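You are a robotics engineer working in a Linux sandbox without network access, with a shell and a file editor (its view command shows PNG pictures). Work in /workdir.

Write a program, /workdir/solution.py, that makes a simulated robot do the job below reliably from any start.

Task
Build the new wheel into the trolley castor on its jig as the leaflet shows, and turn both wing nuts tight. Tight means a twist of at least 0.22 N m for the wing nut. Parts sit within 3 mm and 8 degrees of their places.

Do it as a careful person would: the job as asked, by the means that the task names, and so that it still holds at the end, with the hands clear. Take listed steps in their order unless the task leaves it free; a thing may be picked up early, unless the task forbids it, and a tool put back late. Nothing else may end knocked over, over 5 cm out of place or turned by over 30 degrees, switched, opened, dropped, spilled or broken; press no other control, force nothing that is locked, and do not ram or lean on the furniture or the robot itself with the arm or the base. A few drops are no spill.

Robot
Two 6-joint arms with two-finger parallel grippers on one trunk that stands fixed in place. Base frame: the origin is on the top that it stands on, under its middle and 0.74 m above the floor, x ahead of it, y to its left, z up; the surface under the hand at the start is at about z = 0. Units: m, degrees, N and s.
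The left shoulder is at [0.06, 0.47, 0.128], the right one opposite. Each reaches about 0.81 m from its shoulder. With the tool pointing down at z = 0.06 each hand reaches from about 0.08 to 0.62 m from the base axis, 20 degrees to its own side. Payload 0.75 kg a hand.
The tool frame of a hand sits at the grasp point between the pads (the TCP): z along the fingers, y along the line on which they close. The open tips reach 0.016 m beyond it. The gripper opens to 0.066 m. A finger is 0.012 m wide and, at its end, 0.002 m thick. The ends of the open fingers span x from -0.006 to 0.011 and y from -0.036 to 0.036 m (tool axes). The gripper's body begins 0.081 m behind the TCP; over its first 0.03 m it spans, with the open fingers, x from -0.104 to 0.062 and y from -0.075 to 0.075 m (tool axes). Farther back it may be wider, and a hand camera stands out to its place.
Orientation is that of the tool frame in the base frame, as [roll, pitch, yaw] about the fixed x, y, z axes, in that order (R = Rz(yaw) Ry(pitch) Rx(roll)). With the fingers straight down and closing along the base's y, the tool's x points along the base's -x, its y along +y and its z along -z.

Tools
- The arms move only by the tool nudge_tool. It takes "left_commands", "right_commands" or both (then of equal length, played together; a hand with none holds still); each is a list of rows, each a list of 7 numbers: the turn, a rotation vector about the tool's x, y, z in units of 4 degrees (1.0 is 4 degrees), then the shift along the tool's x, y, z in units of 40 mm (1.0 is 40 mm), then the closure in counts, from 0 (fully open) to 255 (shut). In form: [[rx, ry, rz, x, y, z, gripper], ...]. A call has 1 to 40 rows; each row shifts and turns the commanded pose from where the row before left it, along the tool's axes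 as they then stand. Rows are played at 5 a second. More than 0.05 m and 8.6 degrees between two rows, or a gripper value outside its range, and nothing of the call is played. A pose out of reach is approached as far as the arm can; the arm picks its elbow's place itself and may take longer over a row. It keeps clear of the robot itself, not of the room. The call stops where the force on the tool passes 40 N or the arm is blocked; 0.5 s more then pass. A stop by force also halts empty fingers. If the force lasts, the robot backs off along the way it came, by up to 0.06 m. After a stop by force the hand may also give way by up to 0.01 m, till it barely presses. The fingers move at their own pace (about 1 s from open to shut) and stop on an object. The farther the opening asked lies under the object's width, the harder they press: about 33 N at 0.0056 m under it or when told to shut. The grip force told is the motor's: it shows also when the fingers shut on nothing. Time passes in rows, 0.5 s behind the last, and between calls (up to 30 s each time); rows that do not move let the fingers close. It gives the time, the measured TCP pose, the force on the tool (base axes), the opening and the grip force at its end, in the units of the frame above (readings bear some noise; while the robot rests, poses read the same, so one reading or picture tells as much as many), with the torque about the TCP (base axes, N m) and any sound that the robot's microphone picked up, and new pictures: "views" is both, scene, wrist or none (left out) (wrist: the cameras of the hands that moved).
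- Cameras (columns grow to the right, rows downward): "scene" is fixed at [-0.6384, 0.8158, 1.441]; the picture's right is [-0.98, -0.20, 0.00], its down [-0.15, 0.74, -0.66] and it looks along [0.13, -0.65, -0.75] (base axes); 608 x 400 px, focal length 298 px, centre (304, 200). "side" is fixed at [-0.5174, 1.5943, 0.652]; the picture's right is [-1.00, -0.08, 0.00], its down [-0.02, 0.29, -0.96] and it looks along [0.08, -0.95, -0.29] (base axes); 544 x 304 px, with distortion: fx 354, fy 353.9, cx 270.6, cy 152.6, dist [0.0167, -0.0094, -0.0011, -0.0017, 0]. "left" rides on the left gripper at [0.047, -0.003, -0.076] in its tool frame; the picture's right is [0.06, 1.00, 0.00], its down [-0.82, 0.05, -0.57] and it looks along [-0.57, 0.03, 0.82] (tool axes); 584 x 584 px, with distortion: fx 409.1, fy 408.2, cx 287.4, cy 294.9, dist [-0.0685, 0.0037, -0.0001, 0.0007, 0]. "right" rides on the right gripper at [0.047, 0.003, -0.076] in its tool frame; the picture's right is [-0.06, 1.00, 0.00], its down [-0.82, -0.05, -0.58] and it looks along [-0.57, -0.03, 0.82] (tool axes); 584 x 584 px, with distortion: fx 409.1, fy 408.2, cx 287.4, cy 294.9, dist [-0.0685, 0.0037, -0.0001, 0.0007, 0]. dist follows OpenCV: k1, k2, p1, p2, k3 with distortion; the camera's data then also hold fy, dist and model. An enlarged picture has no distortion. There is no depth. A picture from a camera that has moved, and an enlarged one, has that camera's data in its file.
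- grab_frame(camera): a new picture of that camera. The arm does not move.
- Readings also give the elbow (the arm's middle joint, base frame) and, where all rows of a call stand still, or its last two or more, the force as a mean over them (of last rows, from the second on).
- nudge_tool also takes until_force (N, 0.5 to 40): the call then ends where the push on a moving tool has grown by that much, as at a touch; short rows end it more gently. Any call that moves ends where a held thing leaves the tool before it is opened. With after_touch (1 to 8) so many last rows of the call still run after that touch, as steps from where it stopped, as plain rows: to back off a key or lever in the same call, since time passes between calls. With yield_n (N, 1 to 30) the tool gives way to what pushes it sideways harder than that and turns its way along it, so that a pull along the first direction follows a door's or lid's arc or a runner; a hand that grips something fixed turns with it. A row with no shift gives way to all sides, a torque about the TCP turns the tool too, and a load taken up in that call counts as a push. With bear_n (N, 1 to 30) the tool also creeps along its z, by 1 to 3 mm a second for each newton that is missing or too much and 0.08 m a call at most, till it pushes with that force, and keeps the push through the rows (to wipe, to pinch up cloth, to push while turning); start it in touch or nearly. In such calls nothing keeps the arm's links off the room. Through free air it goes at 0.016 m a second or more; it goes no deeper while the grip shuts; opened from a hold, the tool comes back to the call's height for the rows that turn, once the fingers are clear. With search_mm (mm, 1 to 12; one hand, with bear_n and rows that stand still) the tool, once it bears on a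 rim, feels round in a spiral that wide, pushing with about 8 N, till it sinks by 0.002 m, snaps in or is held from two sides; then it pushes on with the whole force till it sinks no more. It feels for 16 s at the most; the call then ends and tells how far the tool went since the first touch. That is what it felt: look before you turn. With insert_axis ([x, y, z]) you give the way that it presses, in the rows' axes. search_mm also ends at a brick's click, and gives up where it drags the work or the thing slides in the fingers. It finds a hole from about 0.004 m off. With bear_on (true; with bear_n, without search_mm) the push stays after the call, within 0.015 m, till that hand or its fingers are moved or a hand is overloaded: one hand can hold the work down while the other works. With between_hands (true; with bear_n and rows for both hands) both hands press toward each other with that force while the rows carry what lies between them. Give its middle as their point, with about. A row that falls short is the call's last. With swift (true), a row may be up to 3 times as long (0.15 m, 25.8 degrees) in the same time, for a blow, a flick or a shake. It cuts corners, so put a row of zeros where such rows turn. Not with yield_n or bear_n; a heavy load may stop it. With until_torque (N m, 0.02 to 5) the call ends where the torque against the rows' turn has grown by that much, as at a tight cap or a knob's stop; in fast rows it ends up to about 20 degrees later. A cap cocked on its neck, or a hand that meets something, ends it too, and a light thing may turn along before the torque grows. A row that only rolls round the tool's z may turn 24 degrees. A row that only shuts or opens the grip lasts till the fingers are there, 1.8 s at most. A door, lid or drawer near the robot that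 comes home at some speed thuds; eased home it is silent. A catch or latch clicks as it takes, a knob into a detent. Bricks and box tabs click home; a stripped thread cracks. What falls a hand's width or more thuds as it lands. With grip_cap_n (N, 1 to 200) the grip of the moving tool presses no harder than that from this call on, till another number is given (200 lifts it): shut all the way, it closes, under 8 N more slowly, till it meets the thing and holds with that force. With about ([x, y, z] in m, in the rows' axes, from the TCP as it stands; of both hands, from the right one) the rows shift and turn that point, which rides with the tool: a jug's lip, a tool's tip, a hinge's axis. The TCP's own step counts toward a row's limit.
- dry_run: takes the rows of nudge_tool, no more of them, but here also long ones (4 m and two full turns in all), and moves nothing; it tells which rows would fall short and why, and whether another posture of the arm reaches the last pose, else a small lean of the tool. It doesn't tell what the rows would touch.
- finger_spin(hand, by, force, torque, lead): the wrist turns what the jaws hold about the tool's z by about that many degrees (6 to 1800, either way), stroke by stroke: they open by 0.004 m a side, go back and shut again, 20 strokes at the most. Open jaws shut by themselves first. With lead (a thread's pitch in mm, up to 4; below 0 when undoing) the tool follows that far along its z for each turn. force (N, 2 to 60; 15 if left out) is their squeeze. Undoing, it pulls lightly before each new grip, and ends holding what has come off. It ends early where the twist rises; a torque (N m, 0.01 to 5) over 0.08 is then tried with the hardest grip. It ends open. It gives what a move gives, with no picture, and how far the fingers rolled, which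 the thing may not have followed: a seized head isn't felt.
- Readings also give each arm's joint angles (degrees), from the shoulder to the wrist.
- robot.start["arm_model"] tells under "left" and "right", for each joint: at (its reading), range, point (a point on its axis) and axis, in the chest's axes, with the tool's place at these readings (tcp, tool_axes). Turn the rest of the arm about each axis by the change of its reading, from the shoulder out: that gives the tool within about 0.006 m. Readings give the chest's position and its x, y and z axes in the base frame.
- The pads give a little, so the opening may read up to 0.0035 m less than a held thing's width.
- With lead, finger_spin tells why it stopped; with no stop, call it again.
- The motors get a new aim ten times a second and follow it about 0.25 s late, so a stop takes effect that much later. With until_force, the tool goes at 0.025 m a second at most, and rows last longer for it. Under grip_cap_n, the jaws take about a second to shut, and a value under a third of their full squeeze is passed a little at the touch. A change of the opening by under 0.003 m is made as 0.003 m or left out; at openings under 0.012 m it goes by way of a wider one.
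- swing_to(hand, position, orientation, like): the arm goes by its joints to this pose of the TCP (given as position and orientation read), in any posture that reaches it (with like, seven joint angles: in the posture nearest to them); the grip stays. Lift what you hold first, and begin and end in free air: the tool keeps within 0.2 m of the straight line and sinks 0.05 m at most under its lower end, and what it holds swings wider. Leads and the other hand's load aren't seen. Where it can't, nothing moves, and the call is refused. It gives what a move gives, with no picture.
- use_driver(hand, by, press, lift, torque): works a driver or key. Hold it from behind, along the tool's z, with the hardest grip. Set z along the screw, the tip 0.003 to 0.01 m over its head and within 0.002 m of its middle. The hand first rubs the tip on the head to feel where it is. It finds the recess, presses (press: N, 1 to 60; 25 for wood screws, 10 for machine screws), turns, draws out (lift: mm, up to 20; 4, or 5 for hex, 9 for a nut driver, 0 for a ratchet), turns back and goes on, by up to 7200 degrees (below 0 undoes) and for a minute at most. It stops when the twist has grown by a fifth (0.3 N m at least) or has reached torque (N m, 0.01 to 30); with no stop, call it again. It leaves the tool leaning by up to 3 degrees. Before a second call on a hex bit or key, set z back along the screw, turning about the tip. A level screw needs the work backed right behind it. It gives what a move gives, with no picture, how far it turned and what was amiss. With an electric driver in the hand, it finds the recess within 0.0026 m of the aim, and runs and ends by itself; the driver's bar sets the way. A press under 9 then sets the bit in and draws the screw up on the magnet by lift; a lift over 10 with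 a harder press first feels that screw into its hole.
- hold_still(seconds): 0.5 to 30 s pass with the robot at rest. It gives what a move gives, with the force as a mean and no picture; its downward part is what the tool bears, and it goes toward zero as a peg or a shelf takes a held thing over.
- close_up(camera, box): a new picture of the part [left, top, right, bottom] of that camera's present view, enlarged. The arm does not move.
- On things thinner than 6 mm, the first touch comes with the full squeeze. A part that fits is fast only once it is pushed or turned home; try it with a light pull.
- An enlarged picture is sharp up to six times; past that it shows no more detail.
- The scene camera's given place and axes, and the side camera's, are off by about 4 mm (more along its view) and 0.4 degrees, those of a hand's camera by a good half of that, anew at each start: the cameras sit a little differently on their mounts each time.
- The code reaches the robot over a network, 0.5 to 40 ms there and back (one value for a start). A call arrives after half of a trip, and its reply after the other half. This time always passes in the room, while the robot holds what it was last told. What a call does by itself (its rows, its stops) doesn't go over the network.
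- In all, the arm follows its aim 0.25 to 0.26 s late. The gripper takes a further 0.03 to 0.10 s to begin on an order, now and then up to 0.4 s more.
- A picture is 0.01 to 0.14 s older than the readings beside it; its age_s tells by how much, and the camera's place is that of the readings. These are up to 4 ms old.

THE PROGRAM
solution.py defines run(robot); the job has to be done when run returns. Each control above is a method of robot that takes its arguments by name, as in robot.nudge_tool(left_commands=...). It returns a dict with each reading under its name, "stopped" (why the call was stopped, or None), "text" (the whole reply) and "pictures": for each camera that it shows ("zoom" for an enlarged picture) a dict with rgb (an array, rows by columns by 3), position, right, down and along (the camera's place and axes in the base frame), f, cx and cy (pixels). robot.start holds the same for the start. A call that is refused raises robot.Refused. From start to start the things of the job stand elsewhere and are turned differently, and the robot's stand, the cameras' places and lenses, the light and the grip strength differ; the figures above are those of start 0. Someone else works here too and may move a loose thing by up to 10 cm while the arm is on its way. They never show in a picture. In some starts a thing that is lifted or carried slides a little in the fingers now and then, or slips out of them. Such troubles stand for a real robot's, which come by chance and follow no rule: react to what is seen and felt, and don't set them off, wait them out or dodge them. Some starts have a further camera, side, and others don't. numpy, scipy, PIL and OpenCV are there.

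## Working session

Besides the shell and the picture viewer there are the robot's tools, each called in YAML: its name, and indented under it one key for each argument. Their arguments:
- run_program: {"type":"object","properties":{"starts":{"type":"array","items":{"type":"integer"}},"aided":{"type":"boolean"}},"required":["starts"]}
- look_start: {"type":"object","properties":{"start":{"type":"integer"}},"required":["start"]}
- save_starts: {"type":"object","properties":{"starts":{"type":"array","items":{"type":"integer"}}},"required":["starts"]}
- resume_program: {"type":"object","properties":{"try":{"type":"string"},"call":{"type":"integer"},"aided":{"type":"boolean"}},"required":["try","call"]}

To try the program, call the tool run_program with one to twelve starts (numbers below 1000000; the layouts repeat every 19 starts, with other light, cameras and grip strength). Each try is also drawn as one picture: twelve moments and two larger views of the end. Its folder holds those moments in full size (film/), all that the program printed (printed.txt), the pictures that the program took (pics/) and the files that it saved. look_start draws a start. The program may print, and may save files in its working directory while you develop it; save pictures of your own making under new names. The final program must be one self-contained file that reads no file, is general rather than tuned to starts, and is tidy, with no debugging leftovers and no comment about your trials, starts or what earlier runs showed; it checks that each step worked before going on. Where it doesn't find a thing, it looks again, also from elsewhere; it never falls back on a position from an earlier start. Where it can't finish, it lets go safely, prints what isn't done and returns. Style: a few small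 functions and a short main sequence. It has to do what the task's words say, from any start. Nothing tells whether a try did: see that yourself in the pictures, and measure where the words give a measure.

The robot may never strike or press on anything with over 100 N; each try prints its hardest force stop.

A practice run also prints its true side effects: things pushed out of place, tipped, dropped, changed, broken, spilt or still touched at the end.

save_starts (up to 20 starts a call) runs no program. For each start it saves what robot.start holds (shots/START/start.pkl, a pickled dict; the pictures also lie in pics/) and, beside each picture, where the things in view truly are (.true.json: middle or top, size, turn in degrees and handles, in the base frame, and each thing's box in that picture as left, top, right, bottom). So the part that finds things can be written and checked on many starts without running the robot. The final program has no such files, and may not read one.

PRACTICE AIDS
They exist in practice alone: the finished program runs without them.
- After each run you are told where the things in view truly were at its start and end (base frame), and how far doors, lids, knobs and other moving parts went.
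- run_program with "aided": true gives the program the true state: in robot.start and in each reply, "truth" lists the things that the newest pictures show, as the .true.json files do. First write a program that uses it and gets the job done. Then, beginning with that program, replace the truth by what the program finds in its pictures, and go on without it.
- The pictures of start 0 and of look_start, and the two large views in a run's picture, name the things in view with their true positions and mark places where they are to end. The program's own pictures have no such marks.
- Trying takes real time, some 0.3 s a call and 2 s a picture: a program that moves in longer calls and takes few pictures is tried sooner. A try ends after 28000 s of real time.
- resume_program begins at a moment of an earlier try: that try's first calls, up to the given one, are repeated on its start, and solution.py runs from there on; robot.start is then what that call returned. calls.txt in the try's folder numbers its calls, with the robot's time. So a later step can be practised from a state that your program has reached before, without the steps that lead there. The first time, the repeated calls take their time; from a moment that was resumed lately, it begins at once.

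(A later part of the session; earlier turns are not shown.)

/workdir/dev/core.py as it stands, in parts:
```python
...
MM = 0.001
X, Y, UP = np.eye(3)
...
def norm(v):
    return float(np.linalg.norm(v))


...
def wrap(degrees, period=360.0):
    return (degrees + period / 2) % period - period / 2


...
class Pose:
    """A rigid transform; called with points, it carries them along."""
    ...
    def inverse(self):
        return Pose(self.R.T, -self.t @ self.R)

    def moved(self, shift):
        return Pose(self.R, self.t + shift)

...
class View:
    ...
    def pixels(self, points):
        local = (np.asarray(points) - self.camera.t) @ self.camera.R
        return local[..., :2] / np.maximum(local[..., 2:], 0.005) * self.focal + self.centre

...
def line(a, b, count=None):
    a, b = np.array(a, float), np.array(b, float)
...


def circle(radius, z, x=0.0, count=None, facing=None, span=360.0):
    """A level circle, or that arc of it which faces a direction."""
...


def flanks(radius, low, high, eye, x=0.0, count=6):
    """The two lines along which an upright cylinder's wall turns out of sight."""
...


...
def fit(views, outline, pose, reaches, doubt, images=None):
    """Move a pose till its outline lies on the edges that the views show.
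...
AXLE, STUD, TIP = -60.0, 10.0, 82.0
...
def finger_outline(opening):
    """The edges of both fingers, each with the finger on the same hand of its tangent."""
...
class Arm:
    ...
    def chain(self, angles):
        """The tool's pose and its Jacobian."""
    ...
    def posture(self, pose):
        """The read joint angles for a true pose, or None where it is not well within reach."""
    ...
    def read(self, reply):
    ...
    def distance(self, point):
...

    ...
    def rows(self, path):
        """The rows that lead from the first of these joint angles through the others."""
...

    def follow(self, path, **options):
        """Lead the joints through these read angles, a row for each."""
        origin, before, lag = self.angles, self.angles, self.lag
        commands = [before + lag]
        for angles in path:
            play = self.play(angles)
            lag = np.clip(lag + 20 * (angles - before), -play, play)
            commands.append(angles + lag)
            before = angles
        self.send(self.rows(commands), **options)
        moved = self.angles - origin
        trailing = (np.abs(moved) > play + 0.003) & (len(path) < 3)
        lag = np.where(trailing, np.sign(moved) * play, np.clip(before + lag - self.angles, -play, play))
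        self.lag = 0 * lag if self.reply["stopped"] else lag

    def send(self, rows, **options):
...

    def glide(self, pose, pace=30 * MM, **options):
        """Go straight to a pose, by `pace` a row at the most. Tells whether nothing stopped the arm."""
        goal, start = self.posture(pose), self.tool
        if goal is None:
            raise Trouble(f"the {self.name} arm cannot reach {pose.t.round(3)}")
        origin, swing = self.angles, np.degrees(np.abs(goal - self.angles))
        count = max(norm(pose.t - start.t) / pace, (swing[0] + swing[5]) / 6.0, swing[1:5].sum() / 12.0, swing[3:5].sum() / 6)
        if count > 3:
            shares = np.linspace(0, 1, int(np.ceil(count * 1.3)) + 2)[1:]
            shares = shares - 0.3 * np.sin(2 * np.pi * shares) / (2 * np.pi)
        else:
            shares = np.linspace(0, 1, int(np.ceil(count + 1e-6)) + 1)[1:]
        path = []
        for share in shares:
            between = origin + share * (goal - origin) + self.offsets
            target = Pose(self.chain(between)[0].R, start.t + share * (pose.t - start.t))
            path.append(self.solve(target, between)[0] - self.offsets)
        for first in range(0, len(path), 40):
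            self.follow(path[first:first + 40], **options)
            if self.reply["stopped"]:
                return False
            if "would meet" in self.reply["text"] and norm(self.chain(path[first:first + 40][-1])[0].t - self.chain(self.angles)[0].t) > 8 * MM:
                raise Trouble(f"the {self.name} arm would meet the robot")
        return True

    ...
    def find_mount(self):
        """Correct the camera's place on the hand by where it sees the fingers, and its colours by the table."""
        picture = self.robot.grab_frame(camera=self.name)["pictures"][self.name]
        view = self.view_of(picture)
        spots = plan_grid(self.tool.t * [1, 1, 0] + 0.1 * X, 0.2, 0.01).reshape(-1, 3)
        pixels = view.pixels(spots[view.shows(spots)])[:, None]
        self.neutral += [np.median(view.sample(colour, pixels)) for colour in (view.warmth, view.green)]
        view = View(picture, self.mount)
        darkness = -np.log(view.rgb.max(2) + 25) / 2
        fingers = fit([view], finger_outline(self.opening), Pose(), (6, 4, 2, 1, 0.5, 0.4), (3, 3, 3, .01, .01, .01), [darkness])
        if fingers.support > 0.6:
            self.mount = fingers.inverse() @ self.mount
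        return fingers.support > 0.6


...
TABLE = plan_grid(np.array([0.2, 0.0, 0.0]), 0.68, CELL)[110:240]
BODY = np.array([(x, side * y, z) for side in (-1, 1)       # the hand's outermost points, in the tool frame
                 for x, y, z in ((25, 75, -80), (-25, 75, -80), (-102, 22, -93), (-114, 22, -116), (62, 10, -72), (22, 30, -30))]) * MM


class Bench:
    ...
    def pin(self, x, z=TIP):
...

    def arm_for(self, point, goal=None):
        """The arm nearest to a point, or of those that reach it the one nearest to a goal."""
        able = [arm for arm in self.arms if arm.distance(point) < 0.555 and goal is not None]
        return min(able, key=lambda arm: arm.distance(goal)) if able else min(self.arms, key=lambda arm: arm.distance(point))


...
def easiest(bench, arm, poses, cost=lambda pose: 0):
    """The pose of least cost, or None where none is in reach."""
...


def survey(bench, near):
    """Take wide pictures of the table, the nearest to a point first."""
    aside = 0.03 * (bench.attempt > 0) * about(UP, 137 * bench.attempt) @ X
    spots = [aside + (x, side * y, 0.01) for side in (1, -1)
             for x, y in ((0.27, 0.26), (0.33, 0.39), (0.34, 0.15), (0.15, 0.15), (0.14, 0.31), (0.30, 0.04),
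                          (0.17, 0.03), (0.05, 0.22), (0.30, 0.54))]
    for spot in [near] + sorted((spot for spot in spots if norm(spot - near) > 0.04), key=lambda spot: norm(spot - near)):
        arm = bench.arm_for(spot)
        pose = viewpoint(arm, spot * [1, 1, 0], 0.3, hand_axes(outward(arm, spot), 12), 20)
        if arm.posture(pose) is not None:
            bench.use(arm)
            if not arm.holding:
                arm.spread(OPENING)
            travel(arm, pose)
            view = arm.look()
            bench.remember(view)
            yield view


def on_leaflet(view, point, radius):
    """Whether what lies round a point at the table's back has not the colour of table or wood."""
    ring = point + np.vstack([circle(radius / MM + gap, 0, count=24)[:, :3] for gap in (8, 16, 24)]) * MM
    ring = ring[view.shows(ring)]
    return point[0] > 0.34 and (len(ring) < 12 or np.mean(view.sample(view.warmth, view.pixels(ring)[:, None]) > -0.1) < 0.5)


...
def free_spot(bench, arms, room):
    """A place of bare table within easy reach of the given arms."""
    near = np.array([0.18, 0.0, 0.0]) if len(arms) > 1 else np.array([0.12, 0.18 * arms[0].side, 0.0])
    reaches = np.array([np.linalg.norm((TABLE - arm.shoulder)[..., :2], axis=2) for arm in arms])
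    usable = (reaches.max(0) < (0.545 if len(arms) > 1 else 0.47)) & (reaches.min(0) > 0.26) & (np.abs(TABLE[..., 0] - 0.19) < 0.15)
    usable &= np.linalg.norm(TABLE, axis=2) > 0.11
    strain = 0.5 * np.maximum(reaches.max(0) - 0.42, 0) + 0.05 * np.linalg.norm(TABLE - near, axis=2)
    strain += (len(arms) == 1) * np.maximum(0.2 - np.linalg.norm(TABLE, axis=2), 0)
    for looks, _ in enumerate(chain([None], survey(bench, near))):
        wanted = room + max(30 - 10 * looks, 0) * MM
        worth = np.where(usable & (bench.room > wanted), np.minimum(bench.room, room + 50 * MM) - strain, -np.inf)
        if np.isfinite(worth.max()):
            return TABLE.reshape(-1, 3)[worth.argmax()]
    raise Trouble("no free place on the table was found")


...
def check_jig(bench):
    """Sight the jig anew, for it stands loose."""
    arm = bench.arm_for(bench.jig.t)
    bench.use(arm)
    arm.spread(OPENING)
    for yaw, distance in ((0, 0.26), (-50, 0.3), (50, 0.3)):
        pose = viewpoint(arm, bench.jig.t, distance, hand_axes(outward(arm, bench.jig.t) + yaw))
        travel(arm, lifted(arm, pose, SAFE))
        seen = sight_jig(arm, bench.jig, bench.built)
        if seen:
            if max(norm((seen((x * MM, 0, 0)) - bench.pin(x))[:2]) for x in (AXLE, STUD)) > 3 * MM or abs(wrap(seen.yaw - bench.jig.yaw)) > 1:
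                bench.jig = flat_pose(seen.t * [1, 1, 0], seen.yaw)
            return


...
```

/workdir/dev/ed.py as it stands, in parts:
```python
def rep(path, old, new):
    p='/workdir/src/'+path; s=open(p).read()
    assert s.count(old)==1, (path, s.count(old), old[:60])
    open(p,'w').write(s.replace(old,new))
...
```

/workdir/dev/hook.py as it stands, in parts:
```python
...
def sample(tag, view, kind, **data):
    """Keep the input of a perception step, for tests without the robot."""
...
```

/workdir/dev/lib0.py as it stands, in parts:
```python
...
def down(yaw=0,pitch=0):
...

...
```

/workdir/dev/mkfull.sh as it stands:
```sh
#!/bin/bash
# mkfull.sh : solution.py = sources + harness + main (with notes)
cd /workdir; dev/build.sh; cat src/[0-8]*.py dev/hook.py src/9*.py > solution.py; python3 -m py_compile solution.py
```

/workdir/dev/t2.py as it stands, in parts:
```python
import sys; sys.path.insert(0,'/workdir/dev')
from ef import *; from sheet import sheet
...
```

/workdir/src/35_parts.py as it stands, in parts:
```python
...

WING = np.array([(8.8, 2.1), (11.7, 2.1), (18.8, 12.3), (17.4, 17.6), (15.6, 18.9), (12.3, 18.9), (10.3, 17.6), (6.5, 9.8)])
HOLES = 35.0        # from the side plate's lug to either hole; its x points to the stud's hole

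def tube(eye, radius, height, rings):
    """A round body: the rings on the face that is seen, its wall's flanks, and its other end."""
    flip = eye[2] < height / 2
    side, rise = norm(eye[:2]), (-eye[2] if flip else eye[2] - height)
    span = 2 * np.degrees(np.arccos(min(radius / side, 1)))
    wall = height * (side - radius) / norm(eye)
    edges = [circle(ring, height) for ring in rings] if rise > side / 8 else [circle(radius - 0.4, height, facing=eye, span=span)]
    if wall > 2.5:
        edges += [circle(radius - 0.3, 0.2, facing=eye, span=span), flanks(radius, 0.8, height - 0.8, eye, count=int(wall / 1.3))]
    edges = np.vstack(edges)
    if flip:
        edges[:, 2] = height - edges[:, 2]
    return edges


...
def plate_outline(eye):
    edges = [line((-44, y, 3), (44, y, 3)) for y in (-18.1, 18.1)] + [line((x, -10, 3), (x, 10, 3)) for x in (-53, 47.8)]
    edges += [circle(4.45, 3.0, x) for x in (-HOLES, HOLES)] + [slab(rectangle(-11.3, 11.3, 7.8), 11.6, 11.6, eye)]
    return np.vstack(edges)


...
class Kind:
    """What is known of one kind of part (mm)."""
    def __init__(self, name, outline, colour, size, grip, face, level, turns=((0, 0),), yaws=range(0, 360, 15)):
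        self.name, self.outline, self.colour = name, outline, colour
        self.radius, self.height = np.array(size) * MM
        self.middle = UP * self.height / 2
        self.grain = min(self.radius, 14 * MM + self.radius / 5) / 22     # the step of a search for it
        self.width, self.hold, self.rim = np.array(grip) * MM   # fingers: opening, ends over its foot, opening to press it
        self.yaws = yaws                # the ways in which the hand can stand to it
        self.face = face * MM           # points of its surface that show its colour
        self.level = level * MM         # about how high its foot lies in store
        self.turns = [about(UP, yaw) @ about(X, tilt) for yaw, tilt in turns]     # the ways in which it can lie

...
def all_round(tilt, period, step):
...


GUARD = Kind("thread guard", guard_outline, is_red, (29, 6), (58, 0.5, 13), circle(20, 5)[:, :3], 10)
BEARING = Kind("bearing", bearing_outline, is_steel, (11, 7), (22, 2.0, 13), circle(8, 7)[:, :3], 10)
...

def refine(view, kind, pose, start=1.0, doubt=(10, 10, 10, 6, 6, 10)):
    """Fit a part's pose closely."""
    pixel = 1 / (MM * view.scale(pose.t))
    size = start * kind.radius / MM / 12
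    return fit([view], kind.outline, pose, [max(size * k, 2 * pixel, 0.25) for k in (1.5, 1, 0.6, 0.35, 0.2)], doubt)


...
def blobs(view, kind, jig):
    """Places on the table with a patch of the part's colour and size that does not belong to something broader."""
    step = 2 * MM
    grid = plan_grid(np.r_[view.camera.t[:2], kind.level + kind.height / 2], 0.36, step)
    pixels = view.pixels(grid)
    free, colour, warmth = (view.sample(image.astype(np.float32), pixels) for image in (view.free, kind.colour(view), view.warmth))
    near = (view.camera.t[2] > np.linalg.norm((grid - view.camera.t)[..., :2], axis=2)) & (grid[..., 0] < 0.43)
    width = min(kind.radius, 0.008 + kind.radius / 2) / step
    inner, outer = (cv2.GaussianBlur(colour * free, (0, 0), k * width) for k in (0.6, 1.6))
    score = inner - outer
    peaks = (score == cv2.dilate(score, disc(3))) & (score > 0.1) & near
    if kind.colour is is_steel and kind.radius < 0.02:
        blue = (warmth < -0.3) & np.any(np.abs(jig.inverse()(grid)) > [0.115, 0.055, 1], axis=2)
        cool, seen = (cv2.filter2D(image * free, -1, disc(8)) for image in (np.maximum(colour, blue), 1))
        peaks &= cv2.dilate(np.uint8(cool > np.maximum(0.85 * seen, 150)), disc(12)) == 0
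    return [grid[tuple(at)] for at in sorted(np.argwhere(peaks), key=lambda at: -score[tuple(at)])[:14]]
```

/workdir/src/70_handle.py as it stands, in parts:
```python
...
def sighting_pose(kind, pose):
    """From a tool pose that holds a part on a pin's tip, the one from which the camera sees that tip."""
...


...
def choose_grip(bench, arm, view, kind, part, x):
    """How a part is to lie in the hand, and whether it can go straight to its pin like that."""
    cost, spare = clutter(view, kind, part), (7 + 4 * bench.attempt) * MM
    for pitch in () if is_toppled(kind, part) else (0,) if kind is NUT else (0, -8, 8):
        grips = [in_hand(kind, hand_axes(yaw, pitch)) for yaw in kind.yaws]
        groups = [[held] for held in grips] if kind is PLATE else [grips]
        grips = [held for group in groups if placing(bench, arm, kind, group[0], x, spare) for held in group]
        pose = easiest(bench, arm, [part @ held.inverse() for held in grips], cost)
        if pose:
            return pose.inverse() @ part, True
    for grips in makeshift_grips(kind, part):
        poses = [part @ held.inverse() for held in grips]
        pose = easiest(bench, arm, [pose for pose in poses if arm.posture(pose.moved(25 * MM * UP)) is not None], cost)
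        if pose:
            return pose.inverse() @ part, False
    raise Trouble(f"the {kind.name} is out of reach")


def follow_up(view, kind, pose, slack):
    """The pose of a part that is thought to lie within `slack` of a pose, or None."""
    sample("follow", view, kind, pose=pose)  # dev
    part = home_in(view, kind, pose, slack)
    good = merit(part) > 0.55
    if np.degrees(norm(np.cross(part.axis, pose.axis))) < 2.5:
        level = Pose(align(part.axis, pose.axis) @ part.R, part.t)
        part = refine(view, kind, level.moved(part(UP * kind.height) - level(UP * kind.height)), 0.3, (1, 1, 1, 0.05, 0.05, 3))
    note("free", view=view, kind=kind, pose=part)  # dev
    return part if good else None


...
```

```bash
cd /workdir && cat dev/ed.py && cat > /tmp/t1.py <<'EOF'
import sys; sys.path.insert(0,'/workdir/dev')
from ed import rep
import os; os.chdir('/workdir')
P='35_parts'
def r(f,a,b):
    p=f'/workdir/src/{f}.py'; s=open(p).read(); assert s.count(a)==1,(f,a,s.count(a)); open(p,'w').write(s.replace(a,b))
r(P,"(15.6, 18.9), (12.3, 18.9), (10.3, 17.6), (6.5, 9.8)])","(15.6, 18.9), (12.3, 18.9), (10.3, 17.6),\n                 (6.5, 9.8)])")
r(P,"""    edges = [circle(ring, height) for ring in rings] if rise > side / 8 else [circle(radius - 0.4, height, facing=eye, span=span)]
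""","""    if rise > side / 8:
        edges = [circle(ring, height) for ring in rings]
    else:
        edges = [circle(radius - 0.4, height, facing=eye, span=span)]
""")
r(P,"""        edges += [circle(radius - 0.3, 0.2, facing=eye, span=span), flanks(radius, 0.8, height - 0.8, eye, count=int(wall / 1.3))]
""","""        edges.append(circle(radius - 0.3, 0.2, facing=eye, span=span))
        edges.append(flanks(radius, 0.8, height - 0.8, eye, count=int(wall / 1.3)))
""")
r(P,"""    edges = [line((-44, y, 3), (44, y, 3)) for y in (-18.1, 18.1)] + [line((x, -10, 3), (x, 10, 3)) for x in (-53, 47.8)]
""","""    edges = [line((-44, y, 3), (44, y, 3)) for y in (-18.1, 18.1)]
    edges += [line((x, -10, 3), (x, 10, 3)) for x in (-53, 47.8)]
""")
r(P,"""        self.width, self.hold, self.rim = np.array(grip) * MM   # fingers: opening, ends over its foot, opening to press it
""","""        # The fingers' opening on it, the height of their ends over its foot, and their opening to press it down.
        self.width, self.hold, self.rim = np.array(grip) * MM
""")
s=open('/workdir/src/35_parts.py').read()
a=s.index('GUARD = Kind('); b=s.index('def refine(')
new='''GUARD = Kind("thread guard", guard_outline, is_red, size=(29, 6), grip=(58, 0.5, 13), level=10, face=[circle(20, 5)])
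BEARING = Kind("bearing", bearing_outline, is_steel, size=(11, 7), grip=(22, 2, 13), level=10, face=[circle(8, 7)])
SPACER = Kind("brass spacer", spacer_outline, is_brass, size=(7, 12), grip=(14, 4, 10.5), level=4,
              face=[circle(6, z) for z in (2, 6, 10)], turns=[(0, 0)] + all_round(90, 180, 12))
WHEEL = Kind("wheel", wheel_outline, is_steel, size=(48, 26), grip=(31.4, 19, 26), level=10, face=[circle(37, 25)])
PLATE = Kind("side plate", plate_outline, is_steel, size=(53, 12), grip=(16, 5, 8), level=14, yaws=(0, 180),
             face=[line((-45, y, 3), (45, y, 3)) for y in (-13, 13)], turns=all_round(0, 360, 5))
WASHER = Kind("washer", washer_outline, is_steel, size=(11, 2), grip=(22, -3.5, 14), level=12, face=[circle(8, 2)],
              turns=[(0, 0)] + all_round(28, 360, 45) + all_round(50, 360, 24))
NUT = Kind("wing nut", nut_outline, is_steel, size=(19, 20), grip=(37.6, 10.5, 0), level=3, yaws=(90, 270),
           face=[circle(6.5, 6), line((10, 0, 8), (15, 0, 17), 8), line((-10, 0, 8), (-15, 0, 17), 8)],
           turns=all_round(0, 180, 10) + all_round(90, 360, 12) + all_round(122, 360, 12) + all_round(150, 360, 12))


'''
open('/workdir/src/35_parts.py','w').write(s[:a]+new+s[b:])
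r(P,"        self.face = face * MM           # points of its surface that show its colour\n","        self.face = np.vstack(face)[:, :3] * MM     # points of its surface that show its colour\n")
r(P,"""    free, colour, warmth = (view.sample(image.astype(np.float32), pixels) for image in (view.free, kind.colour(view), view.warmth))
""","""    images = view.free, kind.colour(view), view.warmth
    free, colour, warmth = (view.sample(image.astype(np.float32), pixels) for image in images)
""")
A='40_arm'
r(A,"""        count = max(norm(pose.t - start.t) / pace, (swing[0] + swing[5]) / 6.0, swing[1:5].sum() / 12.0, swing[3:5].sum() / 6)
""","""        degrees = max(swing[0] + swing[5], swing[1:5].sum() / 2, swing[3:5].sum())
        count = max(norm(pose.t - start.t) / pace, degrees / 6)
""")
r(A,"""            self.follow(path[first:first + 40], **options)
            if self.reply["stopped"]:
                return False
            if "would meet" in self.reply["text"] and norm(self.chain(path[first:first + 40][-1])[0].t - self.chain(self.angles)[0].t) > 8 * MM:
""","""            piece = path[first:first + 40]
            self.follow(piece)
            if self.reply["stopped"]:
                return False
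            short = norm(self.chain(piece[-1])[0].t - self.chain(self.angles)[0].t)
            if "would meet" in self.reply["text"] and short > 8 * MM:
""")
r(A,"def glide(self, pose, pace=30 * MM, **options):","def glide(self, pose, pace=30 * MM):")
r(A,"def follow(self, path, **options):","def follow(self, path):")
r(A,"self.send(self.rows(commands), **options)","self.send(self.rows(commands))")
r(A,"""        fingers = fit([view], finger_outline(self.opening), Pose(), (6, 4, 2, 1, 0.5, 0.4), (3, 3, 3, .01, .01, .01), [darkness])
""","""        reaches, doubt = (6, 4, 2, 1, 0.5, 0.4), (3, 3, 3, 0.01, 0.01, 0.01)
        fingers = fit([view], finger_outline(self.opening), Pose(), reaches, doubt, [darkness])
""")
F='60_find'
r(F,"""BODY = np.array([(x, side * y, z) for side in (-1, 1)       # the hand's outermost points, in the tool frame
                 for x, y, z in ((25, 75, -80), (-25, 75, -80), (-102, 22, -93), (-114, 22, -116), (62, 10, -72), (22, 30, -30))]) * MM
""","""CORNERS = ((25, 75, -80), (-25, 75, -80), (-102, 22, -93), (-114, 22, -116), (62, 10, -72), (22, 30, -30))
BODY = np.array([(x, side * y, z) for side in (-1, 1) for x, y, z in CORNERS]) * MM     # the hand, in the tool frame
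""")
r(F,"""        able = [arm for arm in self.arms if arm.distance(point) < 0.555 and goal is not None]
        return min(able, key=lambda arm: arm.distance(goal)) if able else min(self.arms, key=lambda arm: arm.distance(point))
""","""        able = [arm for arm in self.arms if arm.distance(point) < 0.555]
        if able and goal is not None:
            return min(able, key=lambda arm: arm.distance(goal))
        return min(self.arms, key=lambda arm: arm.distance(point))
""")
r(F,"""    for spot in [near] + sorted((spot for spot in spots if norm(spot - near) > 0.04), key=lambda spot: norm(spot - near)):
""","""    spots.sort(key=lambda spot: norm(spot - near))
    for spot in [near] + [spot for spot in spots if norm(spot - near) > 0.04]:
""")
r(F,"""    return point[0] > 0.34 and (len(ring) < 12 or np.mean(view.sample(view.warmth, view.pixels(ring)[:, None]) > -0.1) < 0.5)
""","""    on_table = len(ring) >= 12 and np.mean(view.sample(view.warmth, view.pixels(ring)[:, None]) > -0.1) >= 0.5
    return point[0] > 0.34 and not on_table
""")
r(F,"""    usable = (reaches.max(0) < (0.545 if len(arms) > 1 else 0.47)) & (reaches.min(0) > 0.26) & (np.abs(TABLE[..., 0] - 0.19) < 0.15)
    usable &= np.linalg.norm(TABLE, axis=2) > 0.11
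""","""    usable = (reaches.max(0) < (0.545 if len(arms) > 1 else 0.47)) & (reaches.min(0) > 0.26)
    usable &= (np.abs(TABLE[..., 0] - 0.19) < 0.15) & (np.linalg.norm(TABLE, axis=2) > 0.11)
""")
H='70_handle'
r(H,"""        pose = easiest(bench, arm, [pose for pose in poses if arm.posture(pose.moved(25 * MM * UP)) is not None], cost)
        if pose:
            return pose.inverse() @ part, False
""","""        poses = [pose for pose in poses if arm.posture(pose.moved(25 * MM * UP)) is not None]
        pose = easiest(bench, arm, poses, cost)
        if pose:
            return pose.inverse() @ part, False
""")
r(H,"""        part = refine(view, kind, level.moved(part(UP * kind.height) - level(UP * kind.height)), 0.3, (1, 1, 1, 0.05, 0.05, 3))
""","""        level = level.moved(part(UP * kind.height) - level(UP * kind.height))
        part = refine(view, kind, level, 0.3, (1, 1, 1, 0.05, 0.05, 3))
""")
r('80_steps',"""            if max(norm((seen((x * MM, 0, 0)) - bench.pin(x))[:2]) for x in (AXLE, STUD)) > 3 * MM or abs(wrap(seen.yaw - bench.jig.yaw)) > 1:
""","""            shift = max(norm((seen((x * MM, 0, 0)) - bench.pin(x))[:2]) for x in (AXLE, STUD))
            if shift > 3 * MM or abs(wrap(seen.yaw - bench.jig.yaw)) > 1:
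""")
EOF
python3 /tmp/t1.py; grep -n "glide(.*=\|follow(.*=" src/*.py; awk 'length>120 {print FILENAME": "FNR": "$0}' src/*.py; cat dev/build.sh; sed -n 80,120p dev/hook.py
```

```text
def rep(path, old, new):
    p='/workdir/src/'+path; s=open(p).read()
    assert s.count(old)==1, (path, s.count(old), old[:60])
    open(p,'w').write(s.replace(old,new))
def fn(path, name, new):
    """replace a top-level function"""
    import re
    p='/workdir/src/'+path; s=open(p).read()
    a=s.index(f'\ndef {name}(')+1; b=s.find('\n\n\n',a); b=len(s.rstrip()) if b<0 else b
    open(p,'w').write(s[:a]+new.strip('\n')+s[b:])
src/40_arm.py:153:    def glide(self, pose, pace=30 * MM):
src/70_handle.py: 65:         return all(arm.posture(step) is not None for step in (sighting_pose(kind, farther), farther.moved(22 * MM * UP)))
src/75_nut.py: 70:             note("stroke", wrist=arm.wrist, torque=arm.torque, force=arm.force, miss=hub - arm.tool(FINGER_END * UP))  # dev
#!/bin/bash
cd /workdir; cat src/[0-8]*.py | grep -v '  # dev$' > dev/core.py
    for arm, a in zip(bench.arms, state['arms']):
        arm.offsets, arm.lag, arm.closure, arm.neutral, arm.mount = a['offsets'], a['lag'], a['closure'], a['neutral'], Pose(*a['mount'])
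        arm.read(now)
        if arm.name == state['busy']: bench.busy = arm
    return bench, state['extra']

def sample(tag, view, kind, **data):
    """Keep the input of a perception step, for tests without the robot."""
    if _LOG['f'] is None: return
    logs = np.log(view.rgb[::50, ::50] + 6)
    neutral = (float(np.mean(logs[..., 0] - logs[..., 2] - view.warmth[::50, ::50])), float(np.mean(logs[..., 1] - (logs[..., 0] + logs[..., 2]) / 2 - view.green[::50, ::50])))
    packed = dict(rgb=cv2.imencode('.png', np.clip(view.rgb, 0, 255).round().astype(np.uint8))[1], free=cv2.imencode('.png', view.free)[1],
                  cam=(view.camera.R, view.camera.t), focal=view.focal, centre=view.centre, neutral=neutral)
    data = {k: (v.R, v.t) if isinstance(v, Pose) else v for k, v in data.items()}
    with open('samples.pkl', 'ab') as f:
        _pickle.dump(dict(tag=tag, view=packed, kind=kind and kind.name, note=_NOTE['n'] + 1, **data), f)
```

```bash
cd /workdir && python3 - <<'EOF'
import sys; sys.path.insert(0,'/workdir/dev')
from ed import rep
rep('70_handle.py',"""        return all(arm.posture(step) is not None for step in (sighting_pose(kind, farther), farther.moved(22 * MM * UP)))
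""","""        steps = sighting_pose(kind, farther), farther.moved(22 * MM * UP)
        return all(arm.posture(step) is not None for step in steps)
""")
EOF
dev/mkfull.sh && cd dev && python3 -c "
import core
for k in (core.GUARD,core.BEARING,core.SPACER,core.WHEEL,core.PLATE,core.WASHER,core.NUT): print(k.name,k.face.shape,k.level,len(k.turns),k.yaws,k.width,k.hold,k.rim)
"; python3 -m pyflakes core.py 2>&1 | head
```

```text
thread guard (73, 3) 0.01 1 range(0, 360, 15) 0.058 0.0005 0.013000000000000001
bearing (41, 3) 0.01 1 range(0, 360, 15) 0.022 0.002 0.013000000000000001
brass spacer (93, 3) 0.004 16 range(0, 360, 15) 0.014 0.004 0.0105
wheel (73, 3) 0.01 1 range(0, 360, 15) 0.0314 0.019 0.026000000000000002
side plate (60, 3) 0.014 72 (0, 180) 0.016 0.005 0.008
washer (41, 3) 0.012 24 range(0, 360, 15) 0.022 -0.0035 0.014
wing nut (49, 3) 0.003 108 (90, 270) 0.0376 0.0105 0.0
python3.13: No module named pyflakes
```

run_program:
  starts: [57,58,59,60,61,62,63,64,65,66,67,68]
  aided: true

```text
start 57: the program ran to its end; ended at 1360 s after 883 calls; force stops 0; side effects: none; picture: runs/030_start57/film.png
truly, at the start (base frame, m): castor fork middle [0.273, 0.055, 0.041], turned 137.0 degrees; thread guard middle [0.235, 0.331, 0.019], turned 88.0 degrees; thread guard middle [0.233, 0.241, 0.019], turned 88.0 degrees; ball bearing middle [0.326, 0.348, 0.02], turned 88.0 degrees; ball bearing middle [0.322, 0.218, 0.02], turned 88.0 degrees; brass spacer middle [0.383, 0.388, 0.007], turned -61.0 degrees; new trolley wheel middle [0.321, -0.183, 0.027], turned 91.0 degrees; fork side plate middle [0.318, -0.303, 0.026], turned 1.0 degrees; wing nut middle [0.159, -0.205, 0.01], turned -60.0 degrees; hub parts board middle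 [0.279, 0.285, 0.01], turned -92.0 degrees; castor leaflet middle [0.513, 0.035, 0.133], turned -88.0 degrees; wheel board middle [0.292, -0.239, 0.01], turned -89.0 degrees
truly, at the end (base frame, m): castor fork middle [0.273, 0.055, 0.041], turned 137.0 degrees; thread guard middle [0.318, 0.015, 0.027], turned -8.0 degrees; thread guard middle [0.317, 0.014, 0.059], turned -1.0 degrees; new trolley wheel middle [0.318, 0.014, 0.043], turned 62.0 degrees; fork side plate middle [0.294, 0.037, 0.069], turned 137.0 degrees; flat washer middle [0.298, 0.024, 0.073], turned 72.0 degrees; wing nut middle [0.159, -0.205, 0.01], turned -60.0 degrees; wing nut middle [0.148, -0.314, 0.01], turned 101.0 degrees; hub parts board middle [0.278, 0.285, 0.01], turned -92.0 degrees; wheel board middle [0.292, -0.239, 0.01], turned -89.0 degrees; small bathroom cleaner bottle middle [0.269, 0.476, -0.229], turned -179.0 degrees; small bathroom cleaner bottle middle [0.35, 0.477, -0.229], turned 1.0 degrees
Trying again: the pin was not seen
Trying again: the right arm was stopped in row 28 (right hand): the held thing left the tool; the commanded pose is now the measured one
Trying again: no washer was found
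Trying again: no washer was found
Trying again: no washer was found
Trying again: no washer was found
Trying again: the left arm would meet the robot
Trying again: the left arm would meet the robot
Trying again: the left arm would meet the robot
Trying again: the left arm would meet the robot
Trying again: the left arm would meet the robot
Trying again: the left arm would meet the robot
Stopped: the washer could not be built in. Not built in: washer, wing nut, wing nut

start 58: the program ran to its end; ended at 781 s after 580 calls; force stops 0; side effects: none; picture: runs/030_start58/film.png
truly, at the start (base frame, m): castor fork middle [0.253, -0.038, 0.041], turned -153.0 degrees; thread guard middle [0.229, 0.251, 0.019], turned 92.0 degrees; thread guard middle [0.233, 0.161, 0.019], turned 92.0 degrees; ball bearing middle [0.318, 0.275, 0.02], turned 92.0 degrees; ball bearing middle [0.324, 0.145, 0.02], turned 92.0 degrees; brass spacer middle [0.283, 0.27, 0.014], turned 70.0 degrees; new trolley wheel middle [0.302, -0.245, 0.027], turned 89.0 degrees; fork side plate middle [0.295, -0.365, 0.026], turned -1.0 degrees; castor leaflet middle [0.502, -0.028, 0.133], turned -91.0 degrees; wheel board middle [0.271, -0.3, 0.01], turned -91.0 degrees; hub parts board middle [0.276, 0.208, 0.01], turned -88.0 degrees
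truly, at the end (base frame, m): castor fork middle [0.253, -0.038, 0.041], turned -153.0 degrees; thread guard middle [0.053, 0.135, 0.003], turned 93.0 degrees; thread guard middle [0.306, -0.01, 0.027], turned -171.0 degrees; ball bearing middle [0.143, 0.167, 0.004], turned -95.0 degrees; ball bearing middle [0.161, 0.228, 0.004], turned 90.0 degrees; brass spacer middle [0.283, 0.272, 0.014], turned 70.0 degrees; new trolley wheel middle [0.302, -0.245, 0.027], turned 89.0 degrees; fork side plate middle [0.295, -0.365, 0.026], turned -1.0 degrees; flat washer middle [0.212, -0.204, 0.017], turned 89.0 degrees; flat washer middle [0.211, -0.259, 0.017], turned 89.0 degrees; wing nut middle [0.14, -0.308, 0.01], turned -114.0 degrees; wing nut middle [0.199, -0.279, 0.018], turned -64.0 degrees; wheel board middle [0.271, -0.3, 0.01], turned -91.0 degrees; hub parts board middle [0.275, 0.209, 0.01], turned -88.0 degrees
Trying again: the pin was not seen
Trying again: the pin was not seen
Trying again: the thread guard is no longer where it was
Trying again: the pin was not seen
Trying again: the pin was not seen
Trying again: the pin was not seen
Trying again: the bearing did not come up in the fingers
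Trying again: the bearing did not come up in the fingers
Trying again: the pin was not seen
Trying again: the pin was not seen
Trying again: the pin was not seen
Trying again: the pin was not seen
Trying again: the pin was not seen
Stopped: the bearing could not be built in. Not built in: bearing, brass spacer, wheel, bearing, thread guard, side plate, washer, washer, wing nut, wing nut

start 59: the program ran to its end; ended at 1193 s after 979 calls; force stops 0; side effects: none; picture: runs/030_start59/film.png
truly, at the start (base frame, m): castor fork middle [0.21, 0.028, 0.041], turned 77.0 degrees; thread guard middle [0.178, 0.308, 0.019], turned 96.0 degrees; thread guard middle [0.188, 0.219, 0.019], turned 96.0 degrees; new trolley wheel middle [0.31, -0.191, 0.027], turned 96.0 degrees; fork side plate middle [0.318, -0.311, 0.026], turned 6.0 degrees; flat washer middle [0.217, -0.16, 0.017], turned 96.0 degrees; flat washer middle [0.222, -0.215, 0.017], turned 96.0 degrees; castor leaflet middle [0.486, 0.029, 0.133], turned -86.0 degrees; hub parts board middle [0.228, 0.268, 0.01], turned -84.0 degrees; wheel board middle [0.286, -0.248, 0.01], turned -84.0 degrees
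truly, at the end (base frame, m): castor fork middle [0.21, 0.028, 0.041], turned 77.0 degrees; thread guard middle [0.196, -0.03, 0.059], turned 9.0 degrees; thread guard middle [0.196, -0.03, 0.027], turned 39.0 degrees; new trolley wheel middle [0.196, -0.031, 0.043], turned 39.0 degrees; fork side plate middle [0.204, 0.001, 0.069], turned 76.0 degrees; flat washer middle [0.213, 0.038, 0.067], turned 112.0 degrees; flat washer middle [0.196, -0.03, 0.066], turned 112.0 degrees; wing nut middle [0.212, 0.038, 0.078], turned -62.0 degrees; wing nut middle [0.196, -0.03, 0.077], turned 166.0 degrees; hub parts board middle [0.226, 0.27, 0.01], turned -84.0 degrees; wheel board middle [0.286, -0.249, 0.01], turned -84.0 degrees
The castor is built and both wing nuts are tight.

start 60: the program ran to its end; ended at 1169 s after 894 calls; force stops 2, the hardest at 40 N; side effects: none; picture: runs/030_start60/film.png
truly, at the start (base frame, m): castor fork middle [0.275, 0.05, 0.041], turned 40.0 degrees; thread guard middle [0.239, 0.342, 0.019], turned 100.0 degrees; thread guard middle [0.255, 0.254, 0.019], turned 100.0 degrees; ball bearing middle [0.347, 0.25, 0.02], turned 100.0 degrees; brass spacer middle [0.366, 0.366, 0.014], turned -78.0 degrees; new trolley wheel middle [0.305, -0.162, 0.027], turned 89.0 degrees; fork side plate middle [0.298, -0.282, 0.026], turned -1.0 degrees; flat washer middle [0.216, -0.121, 0.017], turned 89.0 degrees; flat washer middle [0.215, -0.176, 0.017], turned 89.0 degrees; castor leaflet middle [0.504, 0.054, 0.133], turned -91.0 degrees; hub parts board middle [0.291, 0.306, 0.01], turned -80.0 degrees; wheel board middle [0.274, -0.217, 0.01], turned -91.0 degrees
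truly, at the end (base frame, m): castor fork middle [0.274, 0.051, 0.041], turned 39.0 degrees; thread guard middle [0.227, 0.013, 0.059], turned -22.0 degrees; thread guard middle [0.227, 0.014, 0.027], turned 7.0 degrees; new trolley wheel middle [0.227, 0.013, 0.043], turned 83.0 degrees; fork side plate middle [0.252, 0.034, 0.069], turned 39.0 degrees; flat washer middle [0.227, 0.014, 0.066], turned 18.0 degrees; flat washer middle [0.282, 0.057, 0.067], turned 87.0 degrees; wing nut middle [0.227, 0.013, 0.077], turned 159.0 degrees; wing nut middle [0.282, 0.057, 0.078], turned -25.0 degrees; hub parts board middle [0.291, 0.306, 0.01], turned -80.0 degrees; wheel board middle [0.275, -0.217, 0.01], turned -91.0 degrees
The castor is built and both wing nuts are tight.

start 61: the program ran to its end; ended at 1344 s after 952 calls; force stops 0; side effects: none; picture: runs/030_start61/film.png
truly, at the start (base frame, m): castor fork middle [0.241, 0.092, 0.041], turned -150.0 degrees; thread guard middle [0.211, 0.37, 0.019], turned 91.0 degrees; thread guard middle [0.214, 0.28, 0.019], turned 91.0 degrees; ball bearing middle [0.301, 0.392, 0.02], turned 91.0 degrees; ball bearing middle [0.304, 0.262, 0.02], turned 91.0 degrees; brass spacer middle [0.276, 0.315, 0.014], turned 69.0 degrees; new trolley wheel middle [0.303, -0.138, 0.027], turned 91.0 degrees; fork side plate middle [0.301, -0.258, 0.026], turned 1.0 degrees; flat washer middle [0.212, -0.1, 0.017], turned 91.0 degrees; flat washer middle [0.214, -0.155, 0.017], turned 91.0 degrees; wing nut middle [0.159, -0.118, 0.01], turned 7.0 degrees; wing nut middle [0.161, -0.195, 0.01], turned 9.0 degrees; castor leaflet middle [0.491, 0.173, 0.133], turned -86.0 degrees; hub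 parts board middle [0.257, 0.326, 0.01], turned -89.0 degrees; wheel board middle [0.275, -0.193, 0.01], turned -89.0 degrees
truly, at the end (base frame, m): castor fork middle [0.241, 0.092, 0.041], turned -150.0 degrees; thread guard middle [0.293, 0.122, 0.027], turned 105.0 degrees; thread guard middle [0.293, 0.123, 0.059], turned 150.0 degrees; new trolley wheel middle [0.293, 0.122, 0.043], turned -14.0 degrees; fork side plate middle [0.265, 0.105, 0.069], turned -150.0 degrees; flat washer middle [0.292, 0.123, 0.066], turned -77.0 degrees; flat washer middle [0.232, 0.088, 0.067], turned 163.0 degrees; wing nut middle [0.293, 0.122, 0.077], turned -150.0 degrees; wing nut middle [0.232, 0.087, 0.078], turned 147.0 degrees; hub parts board middle [0.256, 0.327, 0.01], turned -89.0 degrees; wheel board middle [0.275, -0.193, 0.01], turned -89.0 degrees; castor leaflet middle [0.491, 0.173, 0.133], turned -86.0 degrees
The castor is built and both wing nuts are tight.

start 62: the program ran to its end; ended at 1214 s after 951 calls; force stops 0; side effects: none; picture: runs/030_start62/film.png
truly, at the start (base frame, m): castor fork middle [0.209, 0.03, 0.041], turned -138.0 degrees; thread guard middle [0.163, 0.288, 0.019], turned 95.0 degrees; thread guard middle [0.171, 0.198, 0.019], turned 95.0 degrees; ball bearing middle [0.251, 0.316, 0.02], turned 95.0 degrees; ball bearing middle [0.262, 0.186, 0.02], turned 95.0 degrees; brass spacer middle [0.299, 0.178, 0.014], turned -91.0 degrees; new trolley wheel middle [0.287, -0.213, 0.027], turned 95.0 degrees; fork side plate middle [0.293, -0.333, 0.026], turned 5.0 degrees; castor leaflet middle [0.456, 0.047, 0.133], turned -89.0 degrees; wheel board middle [0.262, -0.271, 0.01],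 turned -85.0 degrees; hub parts board middle [0.212, 0.247, 0.01], turned -85.0 degrees
truly, at the end (base frame, m): castor fork middle [0.228, 0.02, 0.041], turned -148.0 degrees; thread guard middle [0.278, 0.052, 0.059], turned -37.0 degrees; thread guard middle [0.278, 0.052, 0.027], turned -6.0 degrees; new trolley wheel middle [0.278, 0.052, 0.043], turned 94.0 degrees; fork side plate middle [0.251, 0.035, 0.069], turned -148.0 degrees; flat washer middle [0.22, 0.015, 0.067], turned 81.0 degrees; flat washer middle [0.279, 0.052, 0.066], turned 83.0 degrees; wing nut middle [0.278, 0.052, 0.077], turned 17.0 degrees; wing nut middle [0.219, 0.015, 0.078], turned 151.0 degrees; wheel board middle [0.262, -0.271, 0.01], turned -85.0 degrees; hub parts board middle [0.211, 0.248, 0.01], turned -85.0 degrees; castor leaflet middle [0.456, 0.047, 0.133], turned -89.0 degrees; wire basket middle [0.309, 0.451, -0.23], turned -85.0 degrees
The castor is built and both wing nuts are tight.

start 63: the program ran to its end; ended at 1274 s after 993 calls; force stops 0; side effects: none; picture: runs/030_start63/film.png
truly, at the start (base frame, m): castor fork middle [0.224, 0.156, 0.041], turned -175.0 degrees; thread guard middle [0.217, 0.362, 0.019], turned 94.0 degrees; thread guard middle [0.223, 0.272, 0.019], turned 94.0 degrees; ball bearing middle [0.305, 0.388, 0.02], turned 94.0 degrees; ball bearing middle [0.314, 0.259, 0.02], turned 94.0 degrees; brass spacer middle [0.35, 0.43, 0.007], turned -27.0 degrees; new trolley wheel middle [0.31, -0.177, 0.025], turned -5.0 degrees; fork side plate middle [0.335, -0.261, 0.026], turned 4.0 degrees; flat washer middle [0.239, -0.107, 0.017], turned 94.0 degrees; flat washer middle [0.243, -0.162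, 0.017], turned 94.0 degrees; hub parts board middle [0.265, 0.32, 0.01], turned -86.0 degrees; castor leaflet middle [0.504, 0.015, 0.133], turned -83.0 degrees; wheel board middle [0.305, -0.198, 0.01], turned -86.0 degrees
truly, at the end (base frame, m): castor fork middle [0.224, 0.156, 0.041], turned -175.0 degrees; thread guard middle [0.283, 0.161, 0.059], turned 144.0 degrees; new trolley wheel middle [0.283, 0.161, 0.043], turned -15.0 degrees; fork side plate middle [0.251, 0.158, 0.069], turned -175.0 degrees; flat washer middle [0.283, 0.162, 0.066], turned 115.0 degrees; flat washer middle [0.214, 0.156, 0.067], turned 118.0 degrees; wing nut middle [0.214, 0.155, 0.078], turned -28.0 degrees; wing nut middle [0.284, 0.162, 0.077], turned 35.0 degrees; hub parts board middle [0.264, 0.321, 0.01], turned -86.0 degrees; wheel board middle [0.305, -0.199, 0.01], turned -86.0 degrees
Trying again: the right arm was stopped in row 3 (right hand): the held thing left the tool; the commanded pose is now the measured one
The castor is built and both wing nuts are tight.

start 64: the program ran to its end; ended at 1101 s after 869 calls; force stops 0; side effects: none; picture: runs/030_start64/film.png
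truly, at the start (base frame, m): castor fork middle [0.283, -0.022, 0.041], turned -5.0 degrees; thread guard middle [0.255, 0.337, 0.019], turned 87.0 degrees; thread guard middle [0.251, 0.247, 0.019], turned 87.0 degrees; ball bearing middle [0.346, 0.352, 0.02], turned 87.0 degrees; ball bearing middle [0.34, 0.222, 0.02], turned 87.0 degrees; brass spacer middle [0.378, 0.333, 0.014], turned -27.0 degrees; new trolley wheel middle [0.311, -0.177, 0.027], turned 87.0 degrees; fork side plate middle [0.3, -0.296, 0.026], turned -3.0 degrees; wing nut middle [0.163, -0.215, 0.01], turned -170.0 degrees; castor leaflet middle [0.519, 0.055, 0.133], turned -92.0 degrees; wheel board middle [0.278, -0.23, 0.01], turned -93.0 degrees; hub parts board middle [0.298, 0.289, 0.01], turned -93.0 degrees
truly, at the end (base frame, m): castor fork middle [0.283, -0.022, 0.041], turned -5.0 degrees; thread guard middle [0.224, -0.017, 0.059], turned 127.0 degrees; thread guard middle [0.223, -0.017, 0.027], turned 117.0 degrees; brass spacer middle [0.223, -0.017, 0.043], turned 31.0 degrees; new trolley wheel middle [0.223, -0.017, 0.043], turned -37.0 degrees; fork side plate middle [0.256, -0.019, 0.069], turned -6.0 degrees; flat washer middle [0.293, -0.024, 0.067], turned 36.0 degrees; wing nut middle [0.223, -0.017, 0.077], turned 160.0 degrees; wing nut middle [0.293, -0.023, 0.078], turned -80.0 degrees; hub parts board middle [0.297, 0.29, 0.01], turned -93.0 degrees; wheel board middle [0.278, -0.231, 0.01], turned -93.0 degrees
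Trying again: the wing nut is no longer where it was
The castor is built and both wing nuts are tight.

start 65: the program ran to its end; ended at 1156 s after 929 calls; force stops 0; side effects: none; picture: runs/030_start65/film.png
truly, at the start (base frame, m): castor fork middle [0.227, 0.049, 0.041], turned -23.0 degrees; thread guard middle [0.18, 0.34, 0.019], turned 93.0 degrees; thread guard middle [0.185, 0.25, 0.019], turned 93.0 degrees; ball bearing middle [0.276, 0.235, 0.02], turned 93.0 degrees; brass spacer middle [0.314, 0.26, 0.014], turned 134.0 degrees; new trolley wheel middle [0.29, -0.165, 0.027], turned 93.0 degrees; fork side plate middle [0.292, -0.285, 0.026], turned 3.0 degrees; castor leaflet middle [0.476, 0.055, 0.133], turned -86.0 degrees; wheel board middle [0.263, -0.221, 0.01], turned -87.0 degrees; hub parts board middle [0.228, 0.297, 0.01], turned -87.0 degrees
truly, at the end (base frame, m): castor fork middle [0.227, 0.048, 0.041], turned -24.0 degrees; thread guard middle [0.172, 0.072, 0.059], turned 57.0 degrees; thread guard middle [0.172, 0.073, 0.027], turned 86.0 degrees; new trolley wheel middle [0.172, 0.072, 0.043], turned -172.0 degrees; fork side plate middle [0.201, 0.059, 0.069], turned -24.0 degrees; flat washer middle [0.172, 0.072, 0.066], turned 175.0 degrees; flat washer middle [0.235, 0.043, 0.067], turned -174.0 degrees; wing nut middle [0.236, 0.044, 0.078], turned 123.0 degrees; wing nut middle [0.172, 0.072, 0.077], turned -69.0 degrees; hub parts board middle [0.227, 0.298, 0.01], turned -87.0 degrees; wheel board middle [0.263, -0.222, 0.01], turned -86.0 degrees; castor leaflet middle [0.476, 0.055, 0.133], turned -86.0 degrees
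The castor is built and both wing nuts are tight.

start 66: the program ran to its end; ended at 1377 s after 1058 calls; force stops 0; side effects: none; picture: runs/030_start66/film.png
truly, at the start (base frame, m): castor fork middle [0.228, -0.007, 0.041], turned -86.0 degrees; thread guard middle [0.189, 0.271, 0.019], turned 95.0 degrees; thread guard middle [0.197, 0.182, 0.019], turned 95.0 degrees; ball bearing middle [0.288, 0.17, 0.02], turned 95.0 degrees; brass spacer middle [0.321, 0.23, 0.014], turned -168.0 degrees; new trolley wheel middle [0.309, -0.217, 0.027], turned 94.0 degrees; fork side plate middle [0.312, -0.337, 0.026], turned 4.0 degrees; castor leaflet middle [0.485, 0.01, 0.133], turned -89.0 degrees; wheel board middle [0.283, -0.274, 0.01], turned -86.0 degrees; hub parts board middle [0.238, 0.23, 0.01], turned -85.0 degrees
truly, at the end (base frame, m): castor fork middle [0.228, -0.007, 0.041], turned -86.0 degrees; thread guard middle [0.224, 0.052, 0.059], turned 3.0 degrees; thread guard middle [0.224, 0.053, 0.027], turned 55.0 degrees; new trolley wheel middle [0.224, 0.052, 0.043], turned 80.0 degrees; fork side plate middle [0.226, 0.02, 0.068], turned -85.0 degrees; flat washer middle [0.224, 0.053, 0.066], turned 44.0 degrees; flat washer middle [0.242, 0.082, 0.059], turned 29.0 degrees; wing nut middle [0.145, -0.293, 0.01], turned 157.0 degrees; wing nut middle [0.196, -0.268, 0.013], turned 152.0 degrees; wheel board middle [0.283, -0.274, 0.01], turned -86.0 degrees; hub parts board middle [0.238, 0.231, 0.01], turned -85.0 degrees
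Trying again: the side plate did not come up in the fingers
Trying again: no washer was found
Trying again: no washer was found
Trying again: no washer was found
Trying again: no washer was found
Trying again: no washer was found
Trying again: no washer was found
Trying again: no washer was found
Trying again: no washer was found
Trying again: no washer was found
Trying again: no washer was found
Stopped: the washer could not be built in. Not built in: washer, wing nut, wing nut

start 67: the program ran to its end; ended at 1295 s after 990 calls; force stops 0; side effects: none; picture: runs/030_start67/film.png
truly, at the start (base frame, m): castor fork middle [0.237, -0.085, 0.041], turned -177.0 degrees; thread guard middle [0.198, 0.283, 0.019], turned 97.0 degrees; thread guard middle [0.208, 0.193, 0.019], turned 97.0 degrees; ball bearing middle [0.3, 0.184, 0.02], turned 97.0 degrees; brass spacer middle [0.324, 0.252, 0.014], turned -148.0 degrees; new trolley wheel middle [0.315, -0.216, 0.027], turned 94.0 degrees; fork side plate middle [0.319, -0.336, 0.026], turned 4.0 degrees; castor leaflet middle [0.502, 0.032, 0.133], turned -86.0 degrees; wheel board middle [0.289, -0.273, 0.01], turned -86.0 degrees; hub parts board middle [0.248, 0.243, 0.01], turned -83.0 degrees
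truly, at the end (base frame, m): castor fork middle [0.237, -0.085, 0.041], turned -177.0 degrees; thread guard middle [0.297, -0.082, 0.059], turned 133.0 degrees; thread guard middle [0.297, -0.082, 0.027], turned 104.0 degrees; ball bearing middle [0.297, -0.081, 0.052], turned 106.0 degrees; brass spacer middle [0.297, -0.082, 0.043], turned 32.0 degrees; new trolley wheel middle [0.297, -0.081, 0.043], turned -23.0 degrees; fork side plate middle [0.265, -0.083, 0.069], turned -177.0 degrees; flat washer middle [0.227, -0.085, 0.067], turned 53.0 degrees; wing nut middle [0.227, -0.085, 0.078], turned 105.0 degrees; wing nut middle [0.297, -0.082, 0.077], turned -27.0 degrees; wheel board middle [0.289, -0.273, 0.01], turned -86.0 degrees; hub parts board middle [0.246, 0.243, 0.01], turned -83.0 degrees
The castor is built and both wing nuts are tight.

start 68: the program ran to its end; ended at 1144 s after 909 calls; force stops 0; side effects: none; picture: runs/030_start68/film.png
truly, at the start (base frame, m): castor fork middle [0.212, 0.023, 0.041], turned 1.0 degrees; thread guard middle [0.201, 0.361, 0.019], turned 85.0 degrees; ball bearing middle [0.293, 0.372, 0.02], turned 85.0 degrees; ball bearing middle [0.28, 0.243, 0.02], turned 85.0 degrees; brass spacer middle [0.267, 0.341, 0.014], turned 120.0 degrees; new trolley wheel middle [0.218, -0.168, 0.026], turned 126.0 degrees; fork side plate middle [0.216, -0.274, 0.026], turned -5.0 degrees; castor leaflet middle [0.453, 0.058, 0.133], turned -94.0 degrees; wheel board middle [0.197, -0.207, 0.01], turned -95.0 degrees; hub parts board middle [0.242, 0.312, 0.01], turned -95.0 degrees; small toilet gel bottle middle [0.304, -0.25, -0.171], turned 105.0 degrees; small dish liquid bottle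 middle [0.388, -0.258, -0.171], turned -175.0 degrees; small floor cleaner bottle middle [0.219, -0.242, -0.171], turned -20.0 degrees
truly, at the end (base frame, m): castor fork middle [0.212, 0.023, 0.041], turned 1.0 degrees; thread guard middle [0.152, 0.021, 0.059], turned 112.0 degrees; new trolley wheel middle [0.152, 0.021, 0.043], turned 97.0 degrees; fork side plate middle [0.184, 0.023, 0.069], turned 1.0 degrees; flat washer middle [0.222, 0.023, 0.067], turned 42.0 degrees; flat washer middle [0.152, 0.022, 0.066], turned -36.0 degrees; wing nut middle [0.222, 0.023, 0.078], turned -61.0 degrees; wing nut middle [0.152, 0.021, 0.077], turned 136.0 degrees; hub parts board middle [0.241, 0.313, 0.01], turned -95.0 degrees; wheel board middle [0.197, -0.207, 0.01], turned -95.0 degrees; small floor cleaner bottle middle [0.219, -0.242, -0.171], turned -20.0 degrees; small toilet gel bottle middle [0.304, -0.25, -0.171], turned 105.0 degrees; shelf divider middle [0.22, 0.307, -0.214], turned -95.0 degrees; small dish liquid bottle middle [0.388, -0.258, -0.171], turned -175.0 degrees; castor leaflet middle [0.453, 0.058, 0.133], turned -94.0 degrees; small bathroom cleaner bottle middle [0.253, 0.506, -0.229], turned 175.0 degrees
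Trying again: the pin was not seen
The castor is built and both wing nuts are tight.
```

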